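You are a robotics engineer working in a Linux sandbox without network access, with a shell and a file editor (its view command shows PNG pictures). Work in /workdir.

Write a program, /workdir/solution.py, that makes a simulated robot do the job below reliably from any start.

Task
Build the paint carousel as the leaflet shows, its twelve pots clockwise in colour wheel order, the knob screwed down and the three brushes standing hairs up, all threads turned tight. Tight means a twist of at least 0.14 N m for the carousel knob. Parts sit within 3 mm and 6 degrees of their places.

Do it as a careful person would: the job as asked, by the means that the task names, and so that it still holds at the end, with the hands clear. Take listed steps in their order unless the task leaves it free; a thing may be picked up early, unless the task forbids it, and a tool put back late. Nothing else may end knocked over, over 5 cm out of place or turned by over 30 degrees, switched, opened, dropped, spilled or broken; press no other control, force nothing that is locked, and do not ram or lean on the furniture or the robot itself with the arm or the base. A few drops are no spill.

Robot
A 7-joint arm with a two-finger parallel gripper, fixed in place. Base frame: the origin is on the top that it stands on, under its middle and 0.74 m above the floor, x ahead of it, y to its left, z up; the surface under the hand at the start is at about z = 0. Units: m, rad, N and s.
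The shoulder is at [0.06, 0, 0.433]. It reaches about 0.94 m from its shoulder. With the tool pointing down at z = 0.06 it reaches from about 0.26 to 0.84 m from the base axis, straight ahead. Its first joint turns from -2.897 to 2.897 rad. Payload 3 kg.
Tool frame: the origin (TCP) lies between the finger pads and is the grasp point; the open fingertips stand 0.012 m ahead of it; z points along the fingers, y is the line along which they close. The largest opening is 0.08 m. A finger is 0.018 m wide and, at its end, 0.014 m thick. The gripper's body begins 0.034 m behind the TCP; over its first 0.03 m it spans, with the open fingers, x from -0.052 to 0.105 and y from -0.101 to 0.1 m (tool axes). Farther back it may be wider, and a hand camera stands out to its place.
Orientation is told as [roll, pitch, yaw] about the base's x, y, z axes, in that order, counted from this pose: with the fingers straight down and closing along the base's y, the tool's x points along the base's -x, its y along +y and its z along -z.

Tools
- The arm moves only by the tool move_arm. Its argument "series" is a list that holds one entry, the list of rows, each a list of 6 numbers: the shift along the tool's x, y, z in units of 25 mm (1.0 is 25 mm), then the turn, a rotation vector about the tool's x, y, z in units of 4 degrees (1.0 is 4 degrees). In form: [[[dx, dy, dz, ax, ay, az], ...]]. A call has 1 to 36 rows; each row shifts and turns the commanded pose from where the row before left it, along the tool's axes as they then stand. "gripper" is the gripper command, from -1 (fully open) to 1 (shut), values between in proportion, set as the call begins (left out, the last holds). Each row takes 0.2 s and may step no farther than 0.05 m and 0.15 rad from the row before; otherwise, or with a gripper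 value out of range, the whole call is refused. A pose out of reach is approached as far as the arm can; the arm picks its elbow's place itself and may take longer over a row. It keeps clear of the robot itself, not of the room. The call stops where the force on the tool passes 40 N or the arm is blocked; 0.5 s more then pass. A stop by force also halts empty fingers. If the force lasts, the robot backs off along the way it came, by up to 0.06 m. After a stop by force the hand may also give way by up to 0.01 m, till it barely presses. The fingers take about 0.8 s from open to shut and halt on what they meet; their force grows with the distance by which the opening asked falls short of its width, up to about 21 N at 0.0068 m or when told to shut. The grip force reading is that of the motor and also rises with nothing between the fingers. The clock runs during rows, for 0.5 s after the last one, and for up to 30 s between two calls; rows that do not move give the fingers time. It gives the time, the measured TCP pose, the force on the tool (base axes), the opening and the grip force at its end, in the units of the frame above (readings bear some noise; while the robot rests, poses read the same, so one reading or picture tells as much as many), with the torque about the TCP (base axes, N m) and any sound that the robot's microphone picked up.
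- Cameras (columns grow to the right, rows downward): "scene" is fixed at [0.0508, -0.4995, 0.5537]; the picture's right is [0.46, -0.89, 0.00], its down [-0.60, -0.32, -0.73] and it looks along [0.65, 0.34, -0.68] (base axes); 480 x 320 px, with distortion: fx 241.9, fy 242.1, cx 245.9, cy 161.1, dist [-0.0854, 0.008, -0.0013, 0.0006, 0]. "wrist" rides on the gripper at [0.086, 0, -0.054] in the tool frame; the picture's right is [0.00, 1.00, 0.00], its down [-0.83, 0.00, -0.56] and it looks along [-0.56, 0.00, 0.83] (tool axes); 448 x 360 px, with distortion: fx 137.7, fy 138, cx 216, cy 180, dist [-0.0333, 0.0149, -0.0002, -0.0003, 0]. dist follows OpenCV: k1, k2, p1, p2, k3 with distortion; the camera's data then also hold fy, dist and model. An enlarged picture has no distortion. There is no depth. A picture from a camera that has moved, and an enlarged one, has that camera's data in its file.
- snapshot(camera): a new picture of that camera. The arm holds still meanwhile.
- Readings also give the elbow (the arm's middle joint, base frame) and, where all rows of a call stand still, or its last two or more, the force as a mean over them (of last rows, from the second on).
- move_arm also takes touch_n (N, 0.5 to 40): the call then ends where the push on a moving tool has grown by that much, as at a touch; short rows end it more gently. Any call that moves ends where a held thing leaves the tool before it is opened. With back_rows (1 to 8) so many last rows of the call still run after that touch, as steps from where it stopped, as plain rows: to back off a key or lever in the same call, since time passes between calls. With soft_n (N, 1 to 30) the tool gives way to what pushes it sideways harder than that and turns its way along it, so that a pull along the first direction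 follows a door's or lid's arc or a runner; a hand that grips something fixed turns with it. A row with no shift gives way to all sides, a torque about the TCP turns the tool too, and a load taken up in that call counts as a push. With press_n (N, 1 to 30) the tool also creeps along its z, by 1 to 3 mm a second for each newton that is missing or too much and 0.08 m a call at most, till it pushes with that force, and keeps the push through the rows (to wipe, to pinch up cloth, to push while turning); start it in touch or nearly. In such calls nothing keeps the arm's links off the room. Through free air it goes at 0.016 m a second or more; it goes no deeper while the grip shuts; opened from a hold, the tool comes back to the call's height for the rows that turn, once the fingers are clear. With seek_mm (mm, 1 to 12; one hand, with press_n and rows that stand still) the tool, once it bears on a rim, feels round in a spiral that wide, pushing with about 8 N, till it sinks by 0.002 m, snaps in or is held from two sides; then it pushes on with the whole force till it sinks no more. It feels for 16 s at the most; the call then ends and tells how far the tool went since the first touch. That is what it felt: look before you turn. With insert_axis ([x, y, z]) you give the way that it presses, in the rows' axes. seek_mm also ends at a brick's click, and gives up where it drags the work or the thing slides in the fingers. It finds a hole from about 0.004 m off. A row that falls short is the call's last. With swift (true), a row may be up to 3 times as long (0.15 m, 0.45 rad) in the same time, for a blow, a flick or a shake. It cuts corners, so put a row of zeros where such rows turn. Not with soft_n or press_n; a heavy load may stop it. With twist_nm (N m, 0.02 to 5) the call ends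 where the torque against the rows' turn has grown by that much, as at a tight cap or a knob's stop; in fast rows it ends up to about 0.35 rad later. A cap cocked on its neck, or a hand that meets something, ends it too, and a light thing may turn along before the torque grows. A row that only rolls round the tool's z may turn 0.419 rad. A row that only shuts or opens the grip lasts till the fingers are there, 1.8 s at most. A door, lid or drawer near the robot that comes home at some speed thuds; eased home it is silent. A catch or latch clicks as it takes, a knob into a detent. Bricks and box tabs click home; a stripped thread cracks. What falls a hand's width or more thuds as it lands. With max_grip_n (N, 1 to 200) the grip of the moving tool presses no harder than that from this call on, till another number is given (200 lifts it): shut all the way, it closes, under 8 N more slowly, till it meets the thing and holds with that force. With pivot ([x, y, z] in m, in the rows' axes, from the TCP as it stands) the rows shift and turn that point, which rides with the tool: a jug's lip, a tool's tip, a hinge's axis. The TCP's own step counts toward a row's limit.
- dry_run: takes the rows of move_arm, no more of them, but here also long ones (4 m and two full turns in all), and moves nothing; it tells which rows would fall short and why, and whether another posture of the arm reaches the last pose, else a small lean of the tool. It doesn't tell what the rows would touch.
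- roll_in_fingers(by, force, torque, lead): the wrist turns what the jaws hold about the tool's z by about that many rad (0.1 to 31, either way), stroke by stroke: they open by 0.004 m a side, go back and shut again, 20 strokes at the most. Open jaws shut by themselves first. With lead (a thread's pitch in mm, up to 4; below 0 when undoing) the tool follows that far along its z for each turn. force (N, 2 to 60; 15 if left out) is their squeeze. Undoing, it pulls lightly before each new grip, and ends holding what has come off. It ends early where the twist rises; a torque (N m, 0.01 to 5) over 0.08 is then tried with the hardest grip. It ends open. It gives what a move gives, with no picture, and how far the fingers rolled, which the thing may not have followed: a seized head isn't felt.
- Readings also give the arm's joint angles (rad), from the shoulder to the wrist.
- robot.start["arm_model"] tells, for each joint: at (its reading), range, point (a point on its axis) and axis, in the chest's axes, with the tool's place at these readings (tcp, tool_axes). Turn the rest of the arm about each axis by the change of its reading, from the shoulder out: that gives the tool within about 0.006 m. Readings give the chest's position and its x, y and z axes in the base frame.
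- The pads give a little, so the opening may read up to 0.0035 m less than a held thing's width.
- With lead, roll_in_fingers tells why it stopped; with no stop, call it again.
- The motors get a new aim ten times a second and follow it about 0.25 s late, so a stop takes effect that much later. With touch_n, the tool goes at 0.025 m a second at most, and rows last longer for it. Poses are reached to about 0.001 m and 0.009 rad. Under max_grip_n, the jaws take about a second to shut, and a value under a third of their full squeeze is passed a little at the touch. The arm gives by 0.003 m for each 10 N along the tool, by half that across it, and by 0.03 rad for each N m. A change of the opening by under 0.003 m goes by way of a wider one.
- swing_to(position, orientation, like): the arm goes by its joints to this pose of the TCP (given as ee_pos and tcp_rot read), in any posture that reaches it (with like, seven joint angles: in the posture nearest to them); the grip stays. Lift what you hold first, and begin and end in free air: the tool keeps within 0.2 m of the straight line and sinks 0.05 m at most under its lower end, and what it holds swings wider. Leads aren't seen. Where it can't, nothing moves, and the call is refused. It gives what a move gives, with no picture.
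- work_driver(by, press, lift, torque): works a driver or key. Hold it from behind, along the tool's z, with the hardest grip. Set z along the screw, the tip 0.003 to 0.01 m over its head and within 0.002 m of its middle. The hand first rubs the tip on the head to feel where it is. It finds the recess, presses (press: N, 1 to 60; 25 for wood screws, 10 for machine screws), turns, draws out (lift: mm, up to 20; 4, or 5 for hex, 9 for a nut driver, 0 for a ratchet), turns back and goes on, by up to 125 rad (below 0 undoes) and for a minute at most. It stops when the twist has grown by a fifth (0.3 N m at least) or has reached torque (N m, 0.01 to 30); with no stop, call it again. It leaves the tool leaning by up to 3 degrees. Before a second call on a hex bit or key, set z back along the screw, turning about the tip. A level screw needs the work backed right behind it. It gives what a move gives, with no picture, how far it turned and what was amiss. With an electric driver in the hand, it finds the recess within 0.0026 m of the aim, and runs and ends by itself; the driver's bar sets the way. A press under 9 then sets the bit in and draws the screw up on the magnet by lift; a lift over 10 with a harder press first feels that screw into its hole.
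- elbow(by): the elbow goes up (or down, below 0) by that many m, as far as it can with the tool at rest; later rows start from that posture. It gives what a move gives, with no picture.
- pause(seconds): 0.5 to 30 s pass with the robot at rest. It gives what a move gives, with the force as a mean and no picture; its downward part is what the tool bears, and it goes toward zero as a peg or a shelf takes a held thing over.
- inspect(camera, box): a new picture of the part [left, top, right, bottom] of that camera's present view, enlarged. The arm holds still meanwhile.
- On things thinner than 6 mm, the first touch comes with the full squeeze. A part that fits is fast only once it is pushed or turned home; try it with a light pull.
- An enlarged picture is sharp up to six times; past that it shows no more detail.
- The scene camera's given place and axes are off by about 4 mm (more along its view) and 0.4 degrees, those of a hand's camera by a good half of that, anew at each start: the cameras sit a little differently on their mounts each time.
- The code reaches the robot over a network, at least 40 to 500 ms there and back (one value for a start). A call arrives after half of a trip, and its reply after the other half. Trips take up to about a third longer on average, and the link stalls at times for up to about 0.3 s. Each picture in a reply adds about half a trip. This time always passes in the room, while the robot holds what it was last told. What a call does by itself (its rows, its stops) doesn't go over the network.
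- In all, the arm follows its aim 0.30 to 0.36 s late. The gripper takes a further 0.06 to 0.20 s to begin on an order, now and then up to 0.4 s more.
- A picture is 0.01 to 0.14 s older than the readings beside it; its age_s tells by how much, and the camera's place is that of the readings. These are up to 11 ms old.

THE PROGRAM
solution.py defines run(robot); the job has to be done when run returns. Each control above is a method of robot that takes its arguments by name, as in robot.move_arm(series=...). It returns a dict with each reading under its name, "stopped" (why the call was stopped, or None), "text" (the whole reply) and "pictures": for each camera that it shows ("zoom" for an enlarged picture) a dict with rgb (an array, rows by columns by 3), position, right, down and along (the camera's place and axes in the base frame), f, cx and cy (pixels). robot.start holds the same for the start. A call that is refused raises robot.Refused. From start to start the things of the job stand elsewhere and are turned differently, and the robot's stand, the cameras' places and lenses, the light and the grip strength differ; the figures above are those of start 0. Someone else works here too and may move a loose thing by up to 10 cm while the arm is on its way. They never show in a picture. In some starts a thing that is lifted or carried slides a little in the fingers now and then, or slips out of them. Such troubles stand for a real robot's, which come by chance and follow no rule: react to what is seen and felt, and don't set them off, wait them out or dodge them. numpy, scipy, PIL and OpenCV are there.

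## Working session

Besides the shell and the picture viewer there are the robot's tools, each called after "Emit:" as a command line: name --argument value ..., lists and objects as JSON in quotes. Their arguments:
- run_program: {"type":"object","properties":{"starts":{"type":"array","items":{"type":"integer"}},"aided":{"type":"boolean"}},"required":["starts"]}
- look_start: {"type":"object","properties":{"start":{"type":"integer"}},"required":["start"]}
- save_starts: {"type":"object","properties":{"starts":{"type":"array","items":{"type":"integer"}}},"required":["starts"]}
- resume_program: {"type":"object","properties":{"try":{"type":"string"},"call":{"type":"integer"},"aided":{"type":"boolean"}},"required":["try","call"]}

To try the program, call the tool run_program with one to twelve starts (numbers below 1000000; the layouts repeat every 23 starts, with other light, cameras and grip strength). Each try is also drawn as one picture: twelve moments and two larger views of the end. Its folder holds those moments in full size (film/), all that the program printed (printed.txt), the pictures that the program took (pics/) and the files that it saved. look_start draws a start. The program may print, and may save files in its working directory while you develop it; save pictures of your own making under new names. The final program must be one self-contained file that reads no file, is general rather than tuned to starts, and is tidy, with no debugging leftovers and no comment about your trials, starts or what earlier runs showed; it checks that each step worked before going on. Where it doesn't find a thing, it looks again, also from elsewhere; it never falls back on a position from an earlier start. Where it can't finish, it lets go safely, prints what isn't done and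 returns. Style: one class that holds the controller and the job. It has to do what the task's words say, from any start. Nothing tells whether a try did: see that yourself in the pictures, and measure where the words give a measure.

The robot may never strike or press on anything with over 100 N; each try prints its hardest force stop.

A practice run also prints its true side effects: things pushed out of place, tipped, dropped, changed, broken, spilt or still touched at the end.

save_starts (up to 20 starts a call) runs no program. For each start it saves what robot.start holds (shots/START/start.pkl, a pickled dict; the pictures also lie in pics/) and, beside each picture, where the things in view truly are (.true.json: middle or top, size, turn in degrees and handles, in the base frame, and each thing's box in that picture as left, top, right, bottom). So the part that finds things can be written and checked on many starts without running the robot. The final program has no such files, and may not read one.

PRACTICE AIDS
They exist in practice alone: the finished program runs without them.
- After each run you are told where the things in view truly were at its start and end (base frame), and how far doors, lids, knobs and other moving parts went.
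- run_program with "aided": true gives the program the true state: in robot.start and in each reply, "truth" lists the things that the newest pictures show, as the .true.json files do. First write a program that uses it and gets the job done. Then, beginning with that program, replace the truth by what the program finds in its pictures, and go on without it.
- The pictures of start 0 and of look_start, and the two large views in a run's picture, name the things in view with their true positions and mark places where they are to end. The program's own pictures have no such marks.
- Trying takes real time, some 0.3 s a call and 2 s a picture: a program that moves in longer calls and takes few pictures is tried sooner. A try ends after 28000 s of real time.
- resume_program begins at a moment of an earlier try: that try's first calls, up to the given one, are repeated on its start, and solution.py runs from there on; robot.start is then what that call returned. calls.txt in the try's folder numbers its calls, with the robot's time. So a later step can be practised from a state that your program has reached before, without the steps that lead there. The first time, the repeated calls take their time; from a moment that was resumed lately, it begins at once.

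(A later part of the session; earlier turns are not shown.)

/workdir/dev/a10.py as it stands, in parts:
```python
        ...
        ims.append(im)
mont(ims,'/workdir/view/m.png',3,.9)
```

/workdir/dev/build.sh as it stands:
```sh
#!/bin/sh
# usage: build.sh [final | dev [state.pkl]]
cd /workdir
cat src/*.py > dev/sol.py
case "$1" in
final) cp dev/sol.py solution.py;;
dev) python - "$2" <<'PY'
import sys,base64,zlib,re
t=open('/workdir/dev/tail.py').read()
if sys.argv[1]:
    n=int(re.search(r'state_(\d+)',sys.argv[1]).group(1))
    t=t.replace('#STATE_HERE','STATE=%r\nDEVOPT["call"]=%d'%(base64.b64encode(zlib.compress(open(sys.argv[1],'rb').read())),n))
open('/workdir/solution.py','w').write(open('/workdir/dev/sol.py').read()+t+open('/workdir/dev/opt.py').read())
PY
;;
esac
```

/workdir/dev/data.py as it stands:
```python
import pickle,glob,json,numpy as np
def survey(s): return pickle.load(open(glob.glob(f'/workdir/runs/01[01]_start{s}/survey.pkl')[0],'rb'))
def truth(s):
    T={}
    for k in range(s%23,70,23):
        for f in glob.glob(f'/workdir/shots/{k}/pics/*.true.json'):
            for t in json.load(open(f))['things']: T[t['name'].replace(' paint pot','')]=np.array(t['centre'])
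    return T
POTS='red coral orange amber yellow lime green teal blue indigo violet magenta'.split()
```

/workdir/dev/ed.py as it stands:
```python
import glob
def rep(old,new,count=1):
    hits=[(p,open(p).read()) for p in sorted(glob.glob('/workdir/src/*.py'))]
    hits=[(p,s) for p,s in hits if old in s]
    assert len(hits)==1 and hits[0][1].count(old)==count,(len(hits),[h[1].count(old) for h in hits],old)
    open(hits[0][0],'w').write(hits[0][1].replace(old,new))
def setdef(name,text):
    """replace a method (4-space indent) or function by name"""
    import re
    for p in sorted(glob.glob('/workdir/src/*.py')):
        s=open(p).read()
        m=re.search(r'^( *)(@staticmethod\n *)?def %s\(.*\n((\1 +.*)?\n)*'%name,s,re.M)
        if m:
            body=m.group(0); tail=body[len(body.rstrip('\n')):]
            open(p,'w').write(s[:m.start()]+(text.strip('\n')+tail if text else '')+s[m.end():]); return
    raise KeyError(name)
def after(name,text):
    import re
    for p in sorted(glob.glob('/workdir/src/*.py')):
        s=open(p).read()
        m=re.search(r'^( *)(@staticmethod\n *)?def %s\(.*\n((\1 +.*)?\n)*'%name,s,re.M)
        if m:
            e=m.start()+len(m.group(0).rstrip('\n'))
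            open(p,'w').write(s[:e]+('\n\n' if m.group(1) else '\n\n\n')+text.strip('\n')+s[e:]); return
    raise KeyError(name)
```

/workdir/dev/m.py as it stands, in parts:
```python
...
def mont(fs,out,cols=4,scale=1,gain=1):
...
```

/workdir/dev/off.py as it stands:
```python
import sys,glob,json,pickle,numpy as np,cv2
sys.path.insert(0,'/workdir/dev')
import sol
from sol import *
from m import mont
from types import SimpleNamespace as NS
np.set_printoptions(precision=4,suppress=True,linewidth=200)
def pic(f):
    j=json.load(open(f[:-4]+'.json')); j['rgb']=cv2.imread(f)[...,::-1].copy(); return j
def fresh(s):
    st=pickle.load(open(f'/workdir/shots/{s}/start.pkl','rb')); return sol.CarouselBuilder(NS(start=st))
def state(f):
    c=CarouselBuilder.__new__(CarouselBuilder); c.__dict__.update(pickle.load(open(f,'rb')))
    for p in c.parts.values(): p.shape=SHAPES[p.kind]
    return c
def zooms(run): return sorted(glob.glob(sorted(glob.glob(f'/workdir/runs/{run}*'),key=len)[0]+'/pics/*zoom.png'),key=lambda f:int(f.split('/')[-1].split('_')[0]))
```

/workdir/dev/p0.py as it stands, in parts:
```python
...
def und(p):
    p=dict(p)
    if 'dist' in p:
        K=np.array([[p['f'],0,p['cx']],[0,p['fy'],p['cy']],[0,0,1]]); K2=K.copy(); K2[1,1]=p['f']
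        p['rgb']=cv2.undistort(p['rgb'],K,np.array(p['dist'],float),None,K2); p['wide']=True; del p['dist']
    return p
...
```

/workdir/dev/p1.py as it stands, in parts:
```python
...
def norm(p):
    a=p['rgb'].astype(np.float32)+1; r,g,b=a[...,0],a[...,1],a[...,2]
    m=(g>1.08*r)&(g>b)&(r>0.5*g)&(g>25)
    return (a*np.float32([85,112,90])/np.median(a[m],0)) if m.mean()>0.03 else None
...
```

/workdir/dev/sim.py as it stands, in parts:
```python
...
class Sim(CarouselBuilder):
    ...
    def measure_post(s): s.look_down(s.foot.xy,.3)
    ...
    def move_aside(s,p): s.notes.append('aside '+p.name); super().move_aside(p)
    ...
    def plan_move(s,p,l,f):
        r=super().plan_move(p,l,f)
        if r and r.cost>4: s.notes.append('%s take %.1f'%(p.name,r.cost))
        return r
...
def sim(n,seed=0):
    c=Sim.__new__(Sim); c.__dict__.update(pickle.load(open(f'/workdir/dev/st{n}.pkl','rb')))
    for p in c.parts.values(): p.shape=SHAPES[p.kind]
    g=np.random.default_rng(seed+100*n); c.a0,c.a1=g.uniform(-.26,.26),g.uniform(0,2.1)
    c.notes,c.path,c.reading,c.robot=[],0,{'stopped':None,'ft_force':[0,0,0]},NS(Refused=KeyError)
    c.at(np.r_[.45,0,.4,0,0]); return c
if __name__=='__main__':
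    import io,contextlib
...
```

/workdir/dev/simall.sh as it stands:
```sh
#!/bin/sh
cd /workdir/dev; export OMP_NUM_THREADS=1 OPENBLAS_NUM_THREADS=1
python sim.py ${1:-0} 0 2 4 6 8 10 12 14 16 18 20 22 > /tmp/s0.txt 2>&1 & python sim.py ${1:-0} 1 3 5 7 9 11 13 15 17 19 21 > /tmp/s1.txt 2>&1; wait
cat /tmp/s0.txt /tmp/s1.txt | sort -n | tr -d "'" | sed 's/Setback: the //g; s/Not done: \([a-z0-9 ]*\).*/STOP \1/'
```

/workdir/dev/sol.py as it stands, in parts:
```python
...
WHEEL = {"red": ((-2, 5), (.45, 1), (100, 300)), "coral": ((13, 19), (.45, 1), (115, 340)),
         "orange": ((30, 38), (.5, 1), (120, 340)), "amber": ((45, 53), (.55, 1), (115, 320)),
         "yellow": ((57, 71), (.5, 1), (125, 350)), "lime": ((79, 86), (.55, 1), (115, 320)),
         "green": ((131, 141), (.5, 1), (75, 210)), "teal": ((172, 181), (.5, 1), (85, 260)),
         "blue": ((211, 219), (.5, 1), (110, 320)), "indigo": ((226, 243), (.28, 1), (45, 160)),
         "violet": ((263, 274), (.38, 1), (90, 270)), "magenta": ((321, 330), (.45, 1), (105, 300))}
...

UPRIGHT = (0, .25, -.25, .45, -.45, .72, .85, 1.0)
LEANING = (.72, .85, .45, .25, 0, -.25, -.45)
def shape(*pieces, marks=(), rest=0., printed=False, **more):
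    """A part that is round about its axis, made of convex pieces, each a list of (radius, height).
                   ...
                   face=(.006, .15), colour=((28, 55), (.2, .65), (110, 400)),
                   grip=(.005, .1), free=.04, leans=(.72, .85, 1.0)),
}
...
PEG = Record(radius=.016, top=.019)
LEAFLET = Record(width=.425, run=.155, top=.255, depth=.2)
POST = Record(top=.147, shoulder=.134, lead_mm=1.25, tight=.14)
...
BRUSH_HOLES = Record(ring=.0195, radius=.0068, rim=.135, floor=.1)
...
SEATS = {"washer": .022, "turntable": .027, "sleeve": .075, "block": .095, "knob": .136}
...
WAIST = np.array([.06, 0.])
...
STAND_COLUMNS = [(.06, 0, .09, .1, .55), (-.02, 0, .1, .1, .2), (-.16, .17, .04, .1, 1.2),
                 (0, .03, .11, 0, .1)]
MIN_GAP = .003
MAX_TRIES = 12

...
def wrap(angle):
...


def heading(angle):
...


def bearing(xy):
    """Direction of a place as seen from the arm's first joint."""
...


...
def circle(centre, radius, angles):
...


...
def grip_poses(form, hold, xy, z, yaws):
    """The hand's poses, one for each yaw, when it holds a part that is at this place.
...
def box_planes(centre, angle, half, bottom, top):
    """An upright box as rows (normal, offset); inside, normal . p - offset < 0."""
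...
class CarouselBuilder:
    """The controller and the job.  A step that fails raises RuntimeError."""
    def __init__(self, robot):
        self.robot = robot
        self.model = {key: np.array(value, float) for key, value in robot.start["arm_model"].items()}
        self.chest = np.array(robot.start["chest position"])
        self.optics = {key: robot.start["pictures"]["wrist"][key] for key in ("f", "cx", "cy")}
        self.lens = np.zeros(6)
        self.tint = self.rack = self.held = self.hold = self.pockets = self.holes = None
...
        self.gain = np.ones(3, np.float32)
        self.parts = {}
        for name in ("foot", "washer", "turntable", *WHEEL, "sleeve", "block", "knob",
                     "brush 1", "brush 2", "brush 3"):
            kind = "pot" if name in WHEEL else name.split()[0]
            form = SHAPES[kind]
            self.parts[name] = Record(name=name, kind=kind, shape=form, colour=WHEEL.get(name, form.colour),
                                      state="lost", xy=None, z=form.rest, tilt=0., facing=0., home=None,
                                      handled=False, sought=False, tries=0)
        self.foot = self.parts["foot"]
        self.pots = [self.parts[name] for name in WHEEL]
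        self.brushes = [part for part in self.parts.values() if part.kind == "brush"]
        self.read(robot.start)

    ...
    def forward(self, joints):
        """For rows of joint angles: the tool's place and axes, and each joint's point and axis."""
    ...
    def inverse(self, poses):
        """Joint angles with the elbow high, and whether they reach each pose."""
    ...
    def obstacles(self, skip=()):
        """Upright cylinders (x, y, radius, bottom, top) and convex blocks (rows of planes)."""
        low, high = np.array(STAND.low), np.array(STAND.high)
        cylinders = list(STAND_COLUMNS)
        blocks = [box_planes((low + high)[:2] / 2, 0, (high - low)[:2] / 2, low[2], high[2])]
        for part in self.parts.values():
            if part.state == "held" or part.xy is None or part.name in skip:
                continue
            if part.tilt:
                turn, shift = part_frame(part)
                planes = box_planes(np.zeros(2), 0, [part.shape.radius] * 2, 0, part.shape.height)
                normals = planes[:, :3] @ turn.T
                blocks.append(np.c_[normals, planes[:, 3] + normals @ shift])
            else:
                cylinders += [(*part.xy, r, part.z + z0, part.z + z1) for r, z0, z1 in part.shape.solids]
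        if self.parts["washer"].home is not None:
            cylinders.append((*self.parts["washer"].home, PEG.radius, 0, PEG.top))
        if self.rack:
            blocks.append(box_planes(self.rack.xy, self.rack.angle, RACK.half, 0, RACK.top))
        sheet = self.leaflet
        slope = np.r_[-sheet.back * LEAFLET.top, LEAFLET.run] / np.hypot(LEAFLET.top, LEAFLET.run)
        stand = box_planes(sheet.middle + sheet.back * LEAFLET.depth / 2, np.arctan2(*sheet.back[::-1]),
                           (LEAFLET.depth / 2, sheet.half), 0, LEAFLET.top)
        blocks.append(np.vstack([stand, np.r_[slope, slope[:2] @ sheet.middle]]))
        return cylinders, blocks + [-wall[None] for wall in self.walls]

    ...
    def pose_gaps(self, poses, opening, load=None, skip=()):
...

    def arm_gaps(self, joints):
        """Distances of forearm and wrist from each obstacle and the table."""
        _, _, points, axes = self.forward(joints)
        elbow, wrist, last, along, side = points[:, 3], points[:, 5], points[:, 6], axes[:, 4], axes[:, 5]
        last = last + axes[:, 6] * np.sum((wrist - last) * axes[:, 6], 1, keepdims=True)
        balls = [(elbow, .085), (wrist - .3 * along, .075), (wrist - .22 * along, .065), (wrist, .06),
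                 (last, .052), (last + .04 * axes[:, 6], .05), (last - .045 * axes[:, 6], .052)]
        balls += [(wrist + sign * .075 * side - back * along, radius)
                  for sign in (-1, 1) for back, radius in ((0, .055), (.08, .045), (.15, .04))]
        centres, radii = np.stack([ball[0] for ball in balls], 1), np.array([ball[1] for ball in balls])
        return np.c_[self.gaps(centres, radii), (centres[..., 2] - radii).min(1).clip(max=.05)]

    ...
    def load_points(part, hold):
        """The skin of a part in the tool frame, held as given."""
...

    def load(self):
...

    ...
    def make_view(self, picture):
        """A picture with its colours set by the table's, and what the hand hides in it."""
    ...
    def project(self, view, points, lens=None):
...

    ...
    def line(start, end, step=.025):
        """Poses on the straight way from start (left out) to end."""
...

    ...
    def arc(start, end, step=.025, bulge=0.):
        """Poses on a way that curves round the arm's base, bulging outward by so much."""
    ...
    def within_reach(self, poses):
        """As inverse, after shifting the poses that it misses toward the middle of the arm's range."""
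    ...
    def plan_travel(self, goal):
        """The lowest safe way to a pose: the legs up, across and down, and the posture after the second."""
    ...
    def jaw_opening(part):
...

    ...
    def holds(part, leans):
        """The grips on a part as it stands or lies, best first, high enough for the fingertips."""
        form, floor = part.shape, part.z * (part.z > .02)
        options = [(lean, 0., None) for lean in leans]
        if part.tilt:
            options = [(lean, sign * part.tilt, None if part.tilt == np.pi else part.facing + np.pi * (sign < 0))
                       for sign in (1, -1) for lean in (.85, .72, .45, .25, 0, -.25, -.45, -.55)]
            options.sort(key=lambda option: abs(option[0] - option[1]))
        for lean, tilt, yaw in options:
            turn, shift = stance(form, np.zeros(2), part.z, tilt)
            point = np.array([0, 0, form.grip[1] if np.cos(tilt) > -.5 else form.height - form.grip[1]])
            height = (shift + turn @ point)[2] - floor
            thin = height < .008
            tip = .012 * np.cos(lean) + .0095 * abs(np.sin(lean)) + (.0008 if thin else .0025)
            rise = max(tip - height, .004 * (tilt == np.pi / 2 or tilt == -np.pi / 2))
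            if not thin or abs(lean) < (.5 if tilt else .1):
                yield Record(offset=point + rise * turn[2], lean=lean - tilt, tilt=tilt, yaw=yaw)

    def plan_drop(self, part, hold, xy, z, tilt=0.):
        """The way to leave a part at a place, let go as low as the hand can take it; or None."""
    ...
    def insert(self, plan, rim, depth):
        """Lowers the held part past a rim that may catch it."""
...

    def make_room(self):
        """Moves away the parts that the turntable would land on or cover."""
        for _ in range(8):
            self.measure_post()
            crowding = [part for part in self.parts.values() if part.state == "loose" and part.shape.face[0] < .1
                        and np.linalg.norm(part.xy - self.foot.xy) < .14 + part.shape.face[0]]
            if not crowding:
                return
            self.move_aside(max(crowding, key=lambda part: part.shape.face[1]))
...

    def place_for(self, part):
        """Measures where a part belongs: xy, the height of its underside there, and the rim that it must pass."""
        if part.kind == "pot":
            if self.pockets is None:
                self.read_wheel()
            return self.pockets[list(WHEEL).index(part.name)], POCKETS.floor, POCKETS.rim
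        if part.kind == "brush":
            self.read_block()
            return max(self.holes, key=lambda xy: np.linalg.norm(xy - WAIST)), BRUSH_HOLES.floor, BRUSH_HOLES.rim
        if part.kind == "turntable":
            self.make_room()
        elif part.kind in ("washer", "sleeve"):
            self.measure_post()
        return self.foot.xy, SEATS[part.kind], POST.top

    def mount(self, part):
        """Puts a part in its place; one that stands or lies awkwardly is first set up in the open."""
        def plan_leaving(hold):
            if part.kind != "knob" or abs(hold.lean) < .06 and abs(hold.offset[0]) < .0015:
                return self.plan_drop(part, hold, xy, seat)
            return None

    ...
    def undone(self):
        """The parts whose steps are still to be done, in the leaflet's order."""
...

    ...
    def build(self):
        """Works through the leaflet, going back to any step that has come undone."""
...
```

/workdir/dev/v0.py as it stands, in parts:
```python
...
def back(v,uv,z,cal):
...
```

```bash
cd /workdir/dev; cat > diag.py <<'EOF'
from sim import *
import io,contextlib,sol
from collections import Counter
def names(c,skip):
    cy=['col%d'%k for k in range(4)]; bl=['plate']
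    for p in c.parts.values():
        if p.state=='held' or p.xy is None or p.name in skip: continue
        if p.tilt: bl.append(p.name)
        else: cy+=[p.name+('*' if p.state=='mounted' else '')]*len(p.shape.solids)
    return cy+['peg']*(c.parts['washer'].home is not None)+bl+['rack','leaf','rear','side','table']
def why(c,p,xy,z,leans):
    N=names(c,[p.name]); side=bearing(xy); out=[]
    for hold in c.holds(p,leans):
        turns=np.arange(-1.85,3.5,np.radians(5)); poses=grip_poses(p.shape,hold,xy,z,side+turns)
        g=c.pose_gaps(poses,c.jaw_opening(p),skip=[p.name]); j,r=c.inverse(poses); a=c.arm_gaps(j)
        m=np.minimum(g.min(1),a.min(1)); k=np.argmax(np.where(r,m,-9))
        lim=N[g[k].argmin()] if g[k].min()<a[k].min() else 'arm:'+names(c,[])[a[k].argmin()]
        out.append('l%.2f h%d r%d %s'%(hold.lean,(g.min(1)>.003).sum(),((g.min(1)>.003)&r).sum(),'%.0fmm %s t%.1f'%(m[k]*1e3,lim,turns[k]) if r.any() else ''))
    return ' | '.join(out)
def draw(c,xy):
    S=400; im=np.full((S,S,3),40,'uint8'); px=lambda q:(int(S/2+(q[0]-xy[0])*700),int(S/2-(q[1]-xy[1])*700))
    cy,bl=c.obstacles(); X=np.stack(np.meshgrid((np.arange(S)-S/2)/700+xy[0],-(np.arange(S)-S/2)/700+xy[1]),-1)
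    for b in bl:
        for z in (.01,.09): im[(np.dstack([X,X[...,0]*0+z])@b[:,:3].T-b[:,3]).max(-1)<0]+=np.uint8(45)
    for x,y,r,b,t in cy: cv2.circle(im,px((x,y)),int(r*700),(255,80,80) if t>.12 else (255,255,255),1)
    cv2.line(im,px(xy),px(xy-.2*heading(bearing(xy))),(0,255,0),1); cv2.circle(im,px(xy),4,(255,255,0),-1); return im
if __name__=='__main__':
    sol.MAX_TRIES=2; ims=[]
    for n in map(int,sys.argv[1:]):
        c=sim(n)
        with contextlib.redirect_stdout(io.StringIO()): c.build()
        p=c.undone()[0]; print(n,p.name,p.xy,'r %.2f'%np.linalg.norm(p.xy-WAIST),'\n  ',why(c,p,p.xy,p.z,UPRIGHT)); ims.append(draw(c,p.xy))
        if p.kind=='pot': print('   leave',why(c,p,c.pockets[list(WHEEL).index(p.name)],.031,(0,.45,.85)))
    mont(ims,'/workdir/view/m.png',5,.7)
EOF
python diag.py 2 3 5 9 11 12 13 14 19
```

```text
2 indigo [0.62  0.608] r 0.83 
   l0.00 h15 r0  | l0.25 h17 r0  | l-0.25 h21 r0  | l0.45 h6 r0 -2mm leaf t2.9 | l-0.45 h17 r6 -2mm arm:brush 3 t-0.3 | l0.72 h7 r0 -13mm leaf t3.3 | l0.85 h6 r0 -17mm leaf t3.3 | l1.00 h7 r0 -23mm leaf t3.2
   leave l0.00 h29 r29 17mm turntable* t-1.9 | l0.45 h17 r15 14mm turntable* t1.0 | l0.85 h13 r13 14mm turntable* t0.9
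3 red [0.6044 0.1134] r 0.56 
   l0.00 h0 r0 -13mm rear t0.8 | l0.25 h0 r0 -25mm rear t-1.1 | l-0.25 h0 r0 -5mm leaf t0.8 | l0.45 h0 r0 -24mm leaf t-1.9 | l-0.45 h0 r0 -4mm arm:leaf t0.9 | l0.72 h0 r0 -14mm rear t-1.9 | l0.85 h0 r0 -13mm rear t-1.9 | l1.00 h0 r0 -12mm rear t-1.9
   leave l0.00 h9 r9 17mm turntable* t-1.2 | l0.45 h15 r15 14mm turntable* t2.1 | l0.85 h0 r0 1mm turntable* t1.5
5 teal [0.639 0.594] r 0.83 
   l0.00 h10 r0  | l0.25 h0 r0  | l-0.25 h14 r0  | l0.45 h3 r2 -18mm arm:brush 3 t2.9 | l-0.45 h16 r8 -14mm arm:brush 2 t0.7 | l0.72 h7 r3 -20mm arm:leaf t3.2 | l0.85 h8 r5 -23mm arm:leaf t3.1 | l1.00 h4 r1 -21mm arm:brush 3 t2.7
   leave l0.00 h20 r0  | l0.45 h14 r11 7mm foot* t-0.4 | l0.85 h0 r0 -1mm lime* t-1.9
9 sleeve [0.208 0.197] r 0.25 
   l0.00 h0 r0  | l0.25 h0 r0 -5mm green* t0.3 | l-0.25 h0 r0 -5mm turntable* t2.9 | l0.45 h0 r0 -8mm teal* t-0.5 | l-0.45 h0 r0 -6mm turntable* t3.0 | l0.72 h0 r0 -6mm green* t-1.2 | l0.85 h0 r0 -6mm lime* t-1.9 | l1.00 h0 r0 -6mm lime* t-1.9
11 red [0.648 0.187] r 0.62 
   l0.00 h0 r0 -32mm rear t-1.1 | l0.25 h0 r0 -37mm leaf t3.5 | l-0.25 h0 r0 -23mm leaf t0.6 | l0.45 h0 r0 -32mm leaf t3.5 | l-0.45 h0 r0 -17mm leaf t0.6 | l0.72 h0 r0 -42mm rear t-1.9 | l0.85 h0 r0 -41mm rear t-1.9 | l1.00 h0 r0 -41mm rear t-1.9
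   leave l0.00 h49 r49 17mm turntable* t-1.9 | l0.45 h43 r42 14mm turntable* t-1.9 | l0.85 h29 r29 14mm turntable* t-1.9
12 red [ 0.495 -0.385] r 0.58 
   l0.00 h0 r0 -24mm rear t0.9 | l0.25 h0 r0 -31mm rear t-0.7 | l-0.25 h0 r0 -12mm leaf t0.9 | l0.45 h0 r0 -27mm leaf t-1.8 | l-0.45 h0 r0 -9mm arm:leaf t0.9 | l0.72 h0 r0 -22mm rear t-1.9 | l0.85 h0 r0 -21mm rear t-1.9 | l1.00 h0 r0 -20mm rear t-1.9
   leave l0.00 h43 r43 17mm turntable* t-1.3 | l0.45 h32 r30 14mm turntable* t-1.2 | l0.85 h0 r0 1mm foot* t2.2
13 teal [0.68  0.548] r 0.83 
   l0.00 h62 r0  | l0.25 h62 r0  | l-0.25 h62 r0  | l0.45 h61 r11 -7mm arm:brush 3 t2.4 | l-0.45 h49 r8 -7mm arm:brush 3 t-0.7 | l0.72 h41 r6 -6mm arm:brush 3 t2.3 | l0.85 h23 r2 -18mm arm:brush 2 t2.8 | l1.00 h18 r1 -21mm arm:leaf t2.4
   leave l0.00 h24 r24 17mm turntable* t2.5 | l0.45 h21 r16 12mm plate t2.3 | l0.85 h0 r0 -1mm lime* t-1.7
14 red [ 0.542 -0.332] r 0.59 
   l0.00 h0 r0 -32mm leaf t-0.7 | l0.25 h0 r0 -39mm leaf t2.1 | l-0.25 h0 r0 -29mm rear t0.6 | l0.45 h0 r0 -36mm leaf t3.5 | l-0.45 h0 r0 -26mm arm:brush 1 t0.6 | l0.72 h0 r0 -50mm rear t-1.9 | l0.85 h0 r0 -50mm rear t-1.9 | l1.00 h0 r0 -50mm rear t-1.9
   leave l0.00 h14 r14 17mm turntable* t-1.2 | l0.45 h26 r25 14mm turntable* t2.7 | l0.85 h0 r0 1mm foot* t1.8
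19 violet [0.755 0.496] r 0.85 
   l0.00 h62 r0  | l0.25 h62 r0  | l-0.25 h62 r0  | l0.45 h62 r0  | l-0.45 h56 r0  | l0.72 h53 r1 -26mm arm:brush 1 t2.9 | l0.85 h50 r0  | l1.00 h52 r0 
   leave l0.00 h25 r25 17mm turntable* t0.2 | l0.45 h16 r13 14mm turntable* t-0.0 | l0.85 h8 r8 14mm red* t-0.2
```

View /workdir/view/m.png

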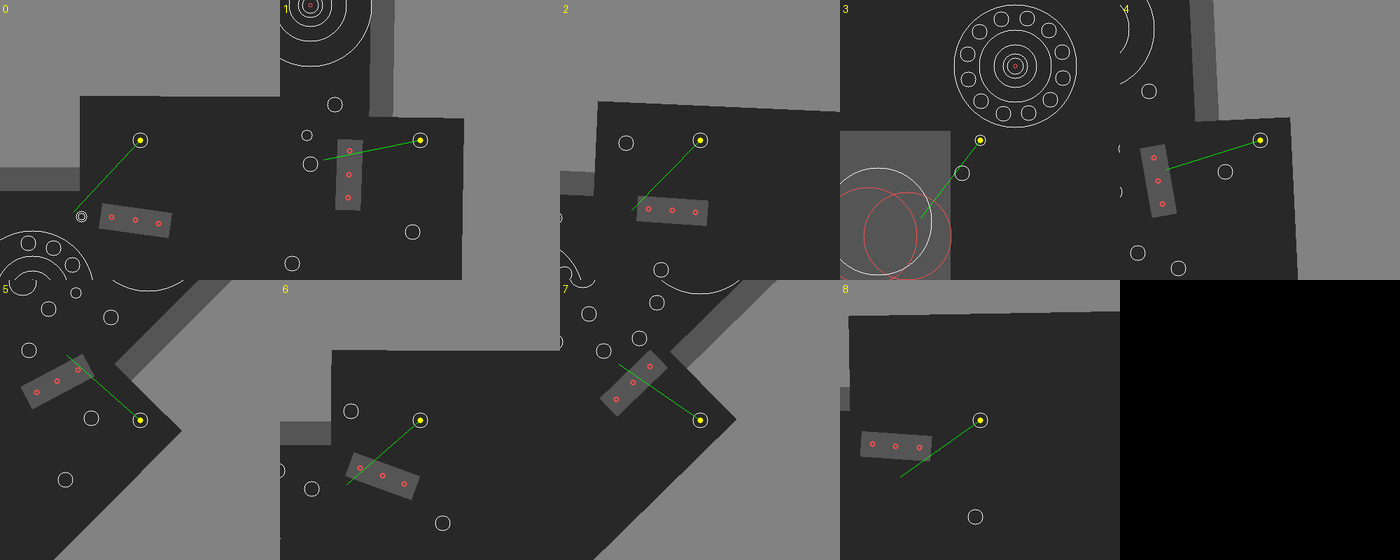

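```bash
cd /workdir/dev; cat > a11.py <<'EOF'
from sim import *
from p0 import und
from data import survey
ims=[]
for n in (11,14,12,3):
    c=sim(n); L=c.leaflet; c.opening=.08
    V=[c.make_view(und(p)) for az,ps in survey(n) for p in ps]
    tgt=np.r_[L.middle-L.along*.2+L.back*.13,.08]
    def q(v):
        u=c.project(v,tgt); ok=20<u[0]<428 and 20<u[1]<340 and v.clear[int(u[1]),int(u[0])]
        d=v.position-tgt; return ok*(-(d[:2]@L.along)/np.linalg.norm(d))*v.f**.7/np.linalg.norm(d)
    for v in sorted(V,key=q)[::-1][:2]:
        u=c.project(v,tgt); h=.17*v.f/np.linalg.norm(v.position-tgt); M=np.array([[200/h,0,200-u[0]*200/h],[0,200/h,200-u[1]*200/h]])
        im=cv2.warpAffine(np.clip(v.rgb*1.3,0,255).astype('uint8'),M,(400,400),flags=cv2.INTER_CUBIC)
        for p in c.project(v,np.array([[*(L.middle-L.along*a+L.back*.2),0] for a in np.arange(.1,.45,.02)])): cv2.circle(im,tuple(int(t) for t in M@np.r_[p,1]),1,(255,0,255),-1)
        ims.append(im[::-1,::-1].copy())
    print(n,[round(e[3]-e[:2]@L.middle,3) for e in c.table if e[:2]@L.back>.9])
mont(ims,'/workdir/view/m.png',4,.8)
c=sim(0); j,_=c.inverse(np.array([[.5,0,.1,0,0]])); print(c.forward(j)[3][0].round(2))
EOF
python a11.py
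```

```text
11 [np.float64(0.201)]
14 [np.float64(0.228)]
12 [np.float64(0.21)]
3 [np.float64(0.207)]
[[ 0.    0.    1.  ]
 [ 0.    1.    0.  ]
 [ 0.46 -0.    0.89]
 [ 0.    1.    0.  ]
 [ 0.14 -0.   -0.99]
 [-0.    1.    0.  ]
 [ 0.    0.   -1.  ]]
```

View /workdir/view/m.png

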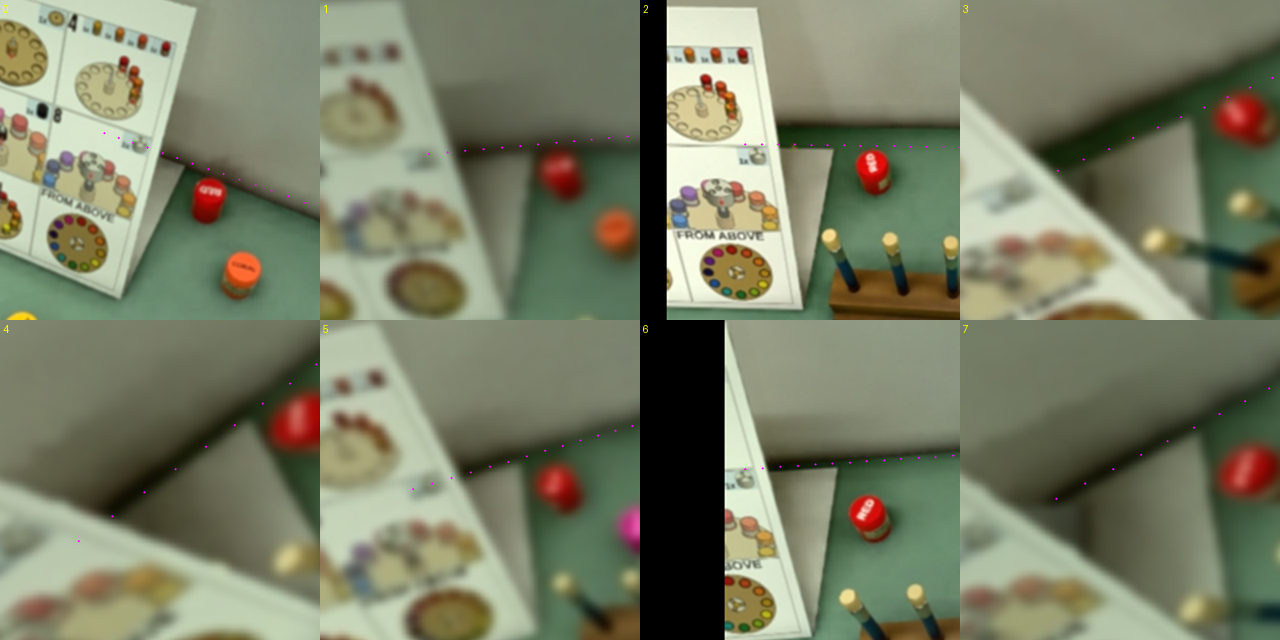

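```bash
cd /workdir; cat > /tmp/e.py <<'EOF'
import sys; sys.path.insert(0,'/workdir/dev')
from ed import *
rep('''        balls = [(elbow, .085), (wrist - .3 * along, .075), (wrist - .22 * along, .065), (wrist, .06),
                 (last, .052), (last + .04 * axes[:, 6], .05), (last - .045 * axes[:, 6], .052)]
        balls += [(wrist + sign * .075 * side - back * along, radius)
                  for sign in (-1, 1) for back, radius in ((0, .055), (.08, .045), (.15, .04))]
''','''        balls = [(elbow, .085), (last, .05), (last + .05 * axes[:, 6], .048), (last - .04 * axes[:, 6], .05)]
        balls += [(wrist - back * along + aside * side, radius) for back, aside, radius in FOREARM]
''')
rep('''MIN_GAP = .003
''','''# Balls that cover the forearm: back from the wrist, aside along its axis, radius.
FOREARM = [(0, -.015, .052), (0, .03, .054), (0, .08, .054), (.06, .09, .04), (.11, .08, .038),
           (.16, .05, .05), (.21, .01, .062), (.29, 0, .07)]
MIN_GAP = .003
''')
EOF
python /tmp/e.py; sh dev/build.sh; cd dev; cat > diag2.py <<'EOF'
from diag import *
sol.MAX_TRIES=1
for n in (4,8,22):
    c=sim(n); Sim.move_aside0=Sim.move_aside
    with contextlib.redirect_stdout(io.StringIO()): c.build()
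    p=c.parts['brush 3']; p.xy=c.foot.xy+5; p.z=.005; xy=c.holes[0]
    print(n,'r %.2f'%np.linalg.norm(xy-WAIST),'hole turn %.2f'%wrap(np.arctan2(*(xy-c.foot.xy)[::-1])-bearing(xy)),why(c,p,xy,.1,(.72,.85,1.,1.3,1.5,-.72,-1.)))
def pt(self,goal):
    try: return CarouselBuilder.plan_travel(self,goal)
    except RuntimeError:
        N=names(self,[]); P=np.array([self.pose,goal]); g=self.pose_gaps(P,self.opening,self.load()); j,r=self.inverse(P); a=self.arm_gaps(j)
        print(self.held and self.held.name,P,'r',np.linalg.norm(P[:,:2]-WAIST,axis=1),'turn',P[:,3]-bearing(P),r,[(N[x.argmin()],round(x.min(),3)) for x in (*g,*a)],file=sys.stderr); raise KeyboardInterrupt
Sim.plan_travel=pt
for n in (6,7,18):
    try:
        with contextlib.redirect_stdout(io.StringIO()): sim(n).build()
    except KeyboardInterrupt: pass
EOF
python diag2.py
```

```text
Traceback (most recent call last):
  File "/workdir/dev/diag2.py", line 6, in <module>
    p=c.parts['brush 3']; p.xy=c.foot.xy+5; p.z=.005; xy=c.holes[0]
                                                         ~~~~~~~^^^
TypeError: 'NoneType' object is not subscriptable
```

```bash
cd /workdir/dev; sed -i 's/^sol.MAX_TRIES=1/sol.MAX_TRIES=2/' diag2.py; python diag2.py
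```

```text
4 r 0.53 hole turn -2.19 l0.72 h0 r0 2mm brush 1* t-1.9 | l0.85 h0 r0 2mm brush 1* t-1.9 | l1.00 h0 r0 2mm brush 1* t-1.9 | l1.30 h1 r1 3mm brush 1* t-1.9 | l1.50 h1 r1 4mm brush 1* t-1.9 | l-0.72 h7 r7 10mm brush 2* t0.9 | l-1.00 h7 r7 9mm brush 2* t0.9
8 r 0.49 hole turn -3.00 l0.72 h6 r0 0mm brush 2* t2.6 | l0.85 h6 r0 0mm brush 2* t2.6 | l1.00 h6 r0 0mm brush 1* t1.5 | l1.30 h7 r0 1mm brush 2* t-1.2 | l1.50 h7 r0 2mm brush 1* t1.4 | l-0.72 h7 r0 1mm brush 1* t0.5 | l-1.00 h7 r0 0mm brush 1* t1.1
22 r 0.43 hole turn -2.34 l0.72 h0 r0 0mm brush 1* t-1.7 | l0.85 h0 r0 0mm brush 1* t-1.7 | l1.00 h0 r0 0mm brush 1* t-1.6 | l1.30 h0 r0 1mm brush 1* t-1.5 | l1.50 h0 r0 2mm brush 1* t-1.5 | l-0.72 h7 r7 9mm brush 2* t0.8 | l-1.00 h7 r5 9mm brush 2* t0.8None [[ 0.5754  0.0826  0.2198 -0.5096  0.35  ]
 [ 0.278  -0.117   0.093   1.6717  0.45  ]] r [0.5219 0.2474] turn [-0.6686  2.1643] [ True  True] [('col0', np.float64(0.05)), ('brush 3', np.float64(0.016)), ('col0', np.float64(0.05)), ('col0', np.float64(0.043))]
```

```bash
cd /workdir; cat > /tmp/e.py <<'EOF'
import sys; sys.path.insert(0,'/workdir/dev')
from ed import *
rep('self.walls, self.way_back, self.twist = [], [], 0.','self.walls, self.reserved, self.way_back, self.twist = [], [], [], 0.')
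rep('cylinders = list(STAND_COLUMNS)','cylinders = STAND_COLUMNS + self.reserved')
rep('free=.04, leans=(.72, .85, 1.0))','free=.04, leans=(.76, 1.25, -1.0, 1.45))')
rep('UPRIGHT = (0, .25, -.25, .45, -.45, .72, .85, 1.0)','UPRIGHT = (0, .25, -.25, .45, -.45, .35, -.35, .58, .72, -.55, .85, 1.0)')
rep('''            if not thin or abs(lean) < (.5 if tilt else .1):
                yield Record(offset=point + rise * turn[2], lean=lean - tilt, tilt=tilt, yaw=yaw)
''','''            hold = Record(offset=point + rise * turn[2], lean=lean - tilt, tilt=tilt, yaw=yaw)
            x, _, z = self.load_points(part, hold).T
            meets_palm = ((z < -.0335) & (x > -.054) & (x < .0205)).any()
            seen_end_on = part.kind == "brush" and .9 < hold.lean < 1.15
            if not (meets_palm or seen_end_on) and (not thin or abs(lean) < (.5 if tilt else .1)):
                yield hold
''')
rep('''    @staticmethod
    def holds(part, leans):''','''    def holds(self, part, leans):''')
setdef('make_room','''
    def make_room(self):
        """Moves away the parts that the turntable would land on, cover or hem in."""
        def in_the_way(part):
            away = np.linalg.norm(part.xy - self.foot.xy)
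            if not .14 + part.shape.face[0] < away < .25:
                return away < .25
            self.reserved = [(*self.foot.xy, .128, SEATS["turntable"], .08)]
            plan = self.plan_move(part, UPRIGHT, lambda hold: Record(cost=0))
            self.reserved = []
            return plan is None or plan.cost > 5

        for _ in range(8):
            self.measure_post()
            crowding = [part for part in self.parts.values()
                        if part.state == "loose" and part.kind not in ("turntable", "brush") and in_the_way(part)]
            if not crowding:
                return
            self.move_aside(max(crowding, key=lambda part: part.shape.face[1]))
        raise RuntimeError("there is no room for the turntable")

    def hardest_hole(self, brush):
        """The empty hole of the block that would be hardest to fill once the others are."""
        def cost(xy):
            self.reserved = [(*other, .006, BRUSH_HOLES.floor, BRUSH_HOLES.floor + brush.shape.height)
                             for other in self.holes if other is not xy]
            plans = [self.plan_drop(brush, hold, xy, BRUSH_HOLES.floor) for hold in self.holds(brush, brush.shape.leans)]
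            self.reserved = []
            return min((plan.cost + 3 * rank for rank, plan in enumerate(plans) if plan), default=np.inf)

        return max(self.holes, key=cost)
''')
rep('''max(self.holes, key=lambda xy: np.linalg.norm(xy - WAIST)), BRUSH''','''self.hardest_hole(part), BRUSH''')
rep('''        stand = box_planes(sheet.middle + sheet.back * LEAFLET.depth / 2, np.arctan2(*sheet.back[::-1]),
                           (LEAFLET.depth / 2, sheet.half), 0, LEAFLET.top)
        blocks.append(np.vstack([stand, np.r_[slope, slope[:2] @ sheet.middle]]))
''','''        face = np.r_[slope, slope[:2] @ sheet.middle]
        board, prop = (box_planes(sheet.middle + sheet.back * LEAFLET.depth / 2, np.arctan2(*sheet.back[::-1]),
                                  (LEAFLET.depth / 2, half), 0, LEAFLET.top) for half in (sheet.half, LEAFLET.prop))
        blocks += [np.vstack([board, face, -face + [0, 0, 0, LEAFLET.thick]]), np.vstack([prop, face])]
''')
rep('top=.255, depth=.2)','top=.255, depth=.2, thick=.006, prop=.12)')
EOF
python /tmp/e.py; sh dev/build.sh; cd dev; sed -i "s/\['rack','leaf','rear'/['rack','leaf','prop','rear'/" diag.py; cat > diag3.py <<'EOF'
from diag import *
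def pt(self,goal):
    try: return CarouselBuilder.plan_travel(self,goal)
    except RuntimeError:
        N=names(self,[]); start=self.pose; load=self.load(); pr=lambda *a:print(*a,file=sys.stderr)
        pr(self.held and self.held.name,start,goal,'r',np.linalg.norm(goal[:2]-WAIST))
        for level in (.2,.25,.3,.35,.45):
            ends=[np.r_[p[:2],max(level,p[2]),p[3:]] for p in (start,goal)]; legs=[self.line(start,ends[0]),self.arc(*ends),self.line(ends[1],goal)]
            w0=np.vstack(legs); w,j,r=self.within_reach(w0); g=self.pose_gaps(w,self.opening,load); a=self.arm_gaps(j)
            pr(level,[len(l) for l in legs],'miss',np.flatnonzero(~r),'shift %.3f'%np.abs(w-w0).max(),*[(N[x.min(0).argmin()],int(x.min(1).argmin()),round(float(x.min()),3)) for x in (g,a)])
        raise KeyboardInterrupt
Sim.plan_travel=pt
for n in map(int,sys.argv[2:]):
    try:
        with contextlib.redirect_stdout(io.StringIO()): sim(n,int(sys.argv[1])).build()
    except KeyboardInterrupt: pass
EOF
python diag3.py 0 6; sed -i 's/^if __name__==.__main__.:/if __name__=="__main__":\n    import sol; sol.MAX_TRIES=3/' sim.py; sh simall.sh
```

```text
                                         ~~~~~~~~~~~~~~^^^^^^^^^^^^^^^^^^^^^^^^^^^^^^^^^^
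                                         ~~~~~~~~~~~~~~^^^^^^^^^^^^^^^^^^^^^^^^^^^^^^^^^^
                                        ~~~~~~~^^
                                        ~~~~~~~^^
                                ^^^^^^^^^^^^^
                                ^^^^^^^^^^^^^
                         ~~~~~~~~~~~^^^^^^^^^^^^^^
                         ~~~~~~~~~~~^^^^^^^^^^^^^^
                        ~~~~~~~~~~~~~~^^^^^^
                        ~~~~~~~~~~~~~~^^^^^^
                    ~~~~~~~~~~~~~~^^^^^^
                    ~~~~~~~~~~~~~~^^^^^^
                 ~~~~~~~~~^^^^^^^^^^^^^^^^^^^
                 ~~~~~~~~~^^^^^^^^^^^^^^^^^^^
           ~~~~~~~~~~~~~~^^^^^^^^^^^^^^^^^^^^^^^^^^^^^^^^^^^^^^^^^^^^^^^^^^^^^^^^^^^^^^^^^^^^^^^^
           ~~~~~~~~~~~~~~^^^^^^^^^^^^^^^^^^^^^^^^^^^^^^^^^^^^^^^^^^^^^^^^^^^^^^^^^^^^^^^^^^^^^^^^
    cylinders = STAND_COLUMNS + self.reserved
    cylinders = STAND_COLUMNS + self.reserved
    cylinders, blocks = self.obstacles(skip)
    cylinders, blocks = self.obstacles(skip)
    def measure_post(s): s.look_down(s.foot.xy,.3)
    def measure_post(s): s.look_down(s.foot.xy,.3)
    poses = poses[(ahead + lean < .8) & (self.pose_gaps(poses, self.opening, self.load()).min(1) > .025)]
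    poses = poses[(ahead + lean < .8) & (self.pose_gaps(poses, self.opening, self.load()).min(1) > .025)]
    return np.c_[self.gaps(points, skip=skip), points[:, :len(HAND), 2].min(1).clip(max=.05)]
    return np.c_[self.gaps(points, skip=skip), points[:, :len(HAND), 2].min(1).clip(max=.05)]
    return self.hand_gaps(poses[:, :3], tool_axes(poses[:, 3], poses[:, 4]), opening, load, skip)
    return self.hand_gaps(poses[:, :3], tool_axes(poses[:, 3], poses[:, 4]), opening, load, skip)
    self.measure_post()
    self.measure_post()
    self.mount(part)
    self.mount(part)
    self.step(next((part for part in undone if part.state == "lost" and not part.sought), undone[0]))
    self.step(next((part for part in undone if part.state == "lost" and not part.sought), undone[0]))
    with contextlib.redirect_stdout(o): c.build()
    with contextlib.redirect_stdout(o): c.build()
    xy, seat, rim = self.place_for(part)
    xy, seat, rim = self.place_for(part)
    ~~~~~~~~~^^^^^^^^^^^^^^^^^^^^^^^^^^^^^^^^^^^^^^^^^^^^^^^^^^^^^^^^^^^^^^^^^^^^^^^^^^^^^^^^^^^^^^^^
    ~~~~~~~~~^^^^^^^^^^^^^^^^^^^^^^^^^^^^^^^^^^^^^^^^^^^^^^^^^^^^^^^^^^^^^^^^^^^^^^^^^^^^^^^^^^^^^^^^
    ~~~~~~~~~~^^^^^^
    ~~~~~~~~~~^^^^^^
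    ~~~~~~~~~~~~~~~~~^^
    ~~~~~~~~~~~~~~~~~^^
  File "/workdir/dev/sim.py", line 17, in measure_post
  File "/workdir/dev/sim.py", line 17, in measure_post
  File "/workdir/dev/sim.py", line 50, in <module>
  File "/workdir/dev/sim.py", line 50, in <module>
  File "/workdir/dev/sol.py", line 1328, in look_down
  File "/workdir/dev/sol.py", line 1328, in look_down
  File "/workdir/dev/sol.py", line 1660, in place_for
  File "/workdir/dev/sol.py", line 1660, in place_for
  File "/workdir/dev/sol.py", line 1670, in mount
  File "/workdir/dev/sol.py", line 1670, in mount
  File "/workdir/dev/sol.py", line 1732, in step
  File "/workdir/dev/sol.py", line 1732, in step
  File "/workdir/dev/sol.py", line 1765, in build
  File "/workdir/dev/sol.py", line 1765, in build
  File "/workdir/dev/sol.py", line 342, in obstacles
  File "/workdir/dev/sol.py", line 342, in obstacles
  File "/workdir/dev/sol.py", line 368, in gaps
  File "/workdir/dev/sol.py", line 368, in gaps
  File "/workdir/dev/sol.py", line 391, in hand_gaps
  File "/workdir/dev/sol.py", line 391, in hand_gaps
  File "/workdir/dev/sol.py", line 394, in pose_gaps
  File "/workdir/dev/sol.py", line 394, in pose_gaps
AttributeError: Sim object has no attribute reserved
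AttributeError: Sim object has no attribute reserved
Traceback (most recent call last):
Traceback (most recent call last):Traceback (most recent call last):
  File "/workdir/dev/diag3.py", line 15, in <module>
    with contextlib.redirect_stdout(io.StringIO()): sim(n,int(sys.argv[1])).build()
                                                    ~~~~~~~~~~~~~~~~~~~~~~~~~~~~~^^
  File "/workdir/dev/sol.py", line 1765, in build
    self.step(next((part for part in undone if part.state == "lost" and not part.sought), undone[0]))
    ~~~~~~~~~^^^^^^^^^^^^^^^^^^^^^^^^^^^^^^^^^^^^^^^^^^^^^^^^^^^^^^^^^^^^^^^^^^^^^^^^^^^^^^^^^^^^^^^^
  File "/workdir/dev/sol.py", line 1732, in step
    self.mount(part)
    ~~~~~~~~~~^^^^^^
  File "/workdir/dev/sol.py", line 1670, in mount
    xy, seat, rim = self.place_for(part)
                    ~~~~~~~~~~~~~~^^^^^^
  File "/workdir/dev/sol.py", line 1660, in place_for
    self.measure_post()
    ~~~~~~~~~~~~~~~~~^^
  File "/workdir/dev/sim.py", line 17, in measure_post
    def measure_post(s): s.look_down(s.foot.xy,.3)
                         ~~~~~~~~~~~^^^^^^^^^^^^^^
  File "/workdir/dev/sol.py", line 1328, in look_down
    poses = poses[(ahead + lean < .8) & (self.pose_gaps(poses, self.opening, self.load()).min(1) > .025)]
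                                         ~~~~~~~~~~~~~~^^^^^^^^^^^^^^^^^^^^^^^^^^^^^^^^^^
  File "/workdir/dev/sol.py", line 394, in pose_gaps
    return self.hand_gaps(poses[:, :3], tool_axes(poses[:, 3], poses[:, 4]), opening, load, skip)
           ~~~~~~~~~~~~~~^^^^^^^^^^^^^^^^^^^^^^^^^^^^^^^^^^^^^^^^^^^^^^^^^^^^^^^^^^^^^^^^^^^^^^^^
  File "/workdir/dev/sol.py", line 391, in hand_gaps
    return np.c_[self.gaps(points, skip=skip), points[:, :len(HAND), 2].min(1).clip(max=.05)]
                 ~~~~~~~~~^^^^^^^^^^^^^^^^^^^
  File "/workdir/dev/sol.py", line 368, in gaps
    cylinders, blocks = self.obstacles(skip)
                        ~~~~~~~~~~~~~~^^^^^^
  File "/workdir/dev/sol.py", line 342, in obstacles
    cylinders = STAND_COLUMNS + self.reserved
                                ^^^^^^^^^^^^^
AttributeError: 'Sim' object has no attribute 'reserved'
```

```bash
cd /workdir/dev; sed -i 's/    c.notes,c.path,c.reading/    c.reserved=[]\n    c.notes,c.path,c.reading/' sim.py; sed -i 's/| sort -n |/| grep -v "^ " | sort -n |/' simall.sh; python diag3.py 0 6 2>&1 | tail -8; sh simall.sh
```

```text
None [ 0.5754  0.0826  0.2198 -0.5096  0.35  ] [ 0.278  -0.117   0.093   1.6717  0.45  ] r 0.24741261083461372
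0.2 [1, 20, 5] miss [] shift 0.053 ('brush 3', 24, 0.016) ('col0', 20, 0.003)
0.25 [2, 20, 7] miss [] shift 0.074 ('brush 3', 27, 0.016) ('col0', 22, -0.008)
0.3 [4, 20, 9] miss [] shift 0.085 ('brush 3', 31, 0.016) ('col0', 25, -0.008)
0.35 [6, 20, 11] miss [] shift 0.085 ('brush 3', 35, 0.016) ('col0', 31, -0.005)
0.45 [10, 20, 15] miss [] shift 0.085 ('brush 3', 43, 0.016) ('col2', 30, -0.017)
0 14s [aside red] []
1 16s [aside orange, aside knob] []
2 18s [aside amber, aside knob, indigo take 4.1] []
3 7s [aside orange, aside lime, aside magenta, aside red] [hand cannot get at the red, STOP red
4 16s [aside amber, aside violet, aside knob] []
5 18s [aside yellow, aside indigo, aside sleeve, aside knob, aside blue] []
6 33s [indigo take 5.3, aside indigo, aside violet] [Setback: there is no clear way for the arm, STOP coral
7 20s [green take 4.1, aside yellow, aside blue, aside violet, aside block, aside red] []
8 16s [aside teal, aside sleeve] []
9 17s [aside orange, aside yellow, aside green, aside block, aside sleeve] [Setback: there is no clear way for the arm, STOP blue
10 17s [] []
11 5s [aside orange, aside sleeve, aside knob, aside red] [hand cannot get at the red, STOP red
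12 5s [aside knob, aside red] [hand cannot get at the red, STOP red
13 27s [aside lime, aside green, aside block, aside sleeve] [Setback: there is no clear way for the arm]
14 6s [aside blue, aside sleeve, aside red] [hand cannot get at the red, STOP red
15 22s [aside violet, aside sleeve, aside orange] []
16 17s [aside lime, aside knob] []
17 17s [aside knob] []
18 18s [] []
19 11s [aside orange, aside amber, aside green, aside indigo, aside knob, aside violet] [hand cannot get at the violet, STOP violet
20 17s [aside coral, aside sleeve, aside knob] []
21 16s [knob take 4.8, aside amber] []
22 17s [aside blue, aside violet, aside sleeve] []
```

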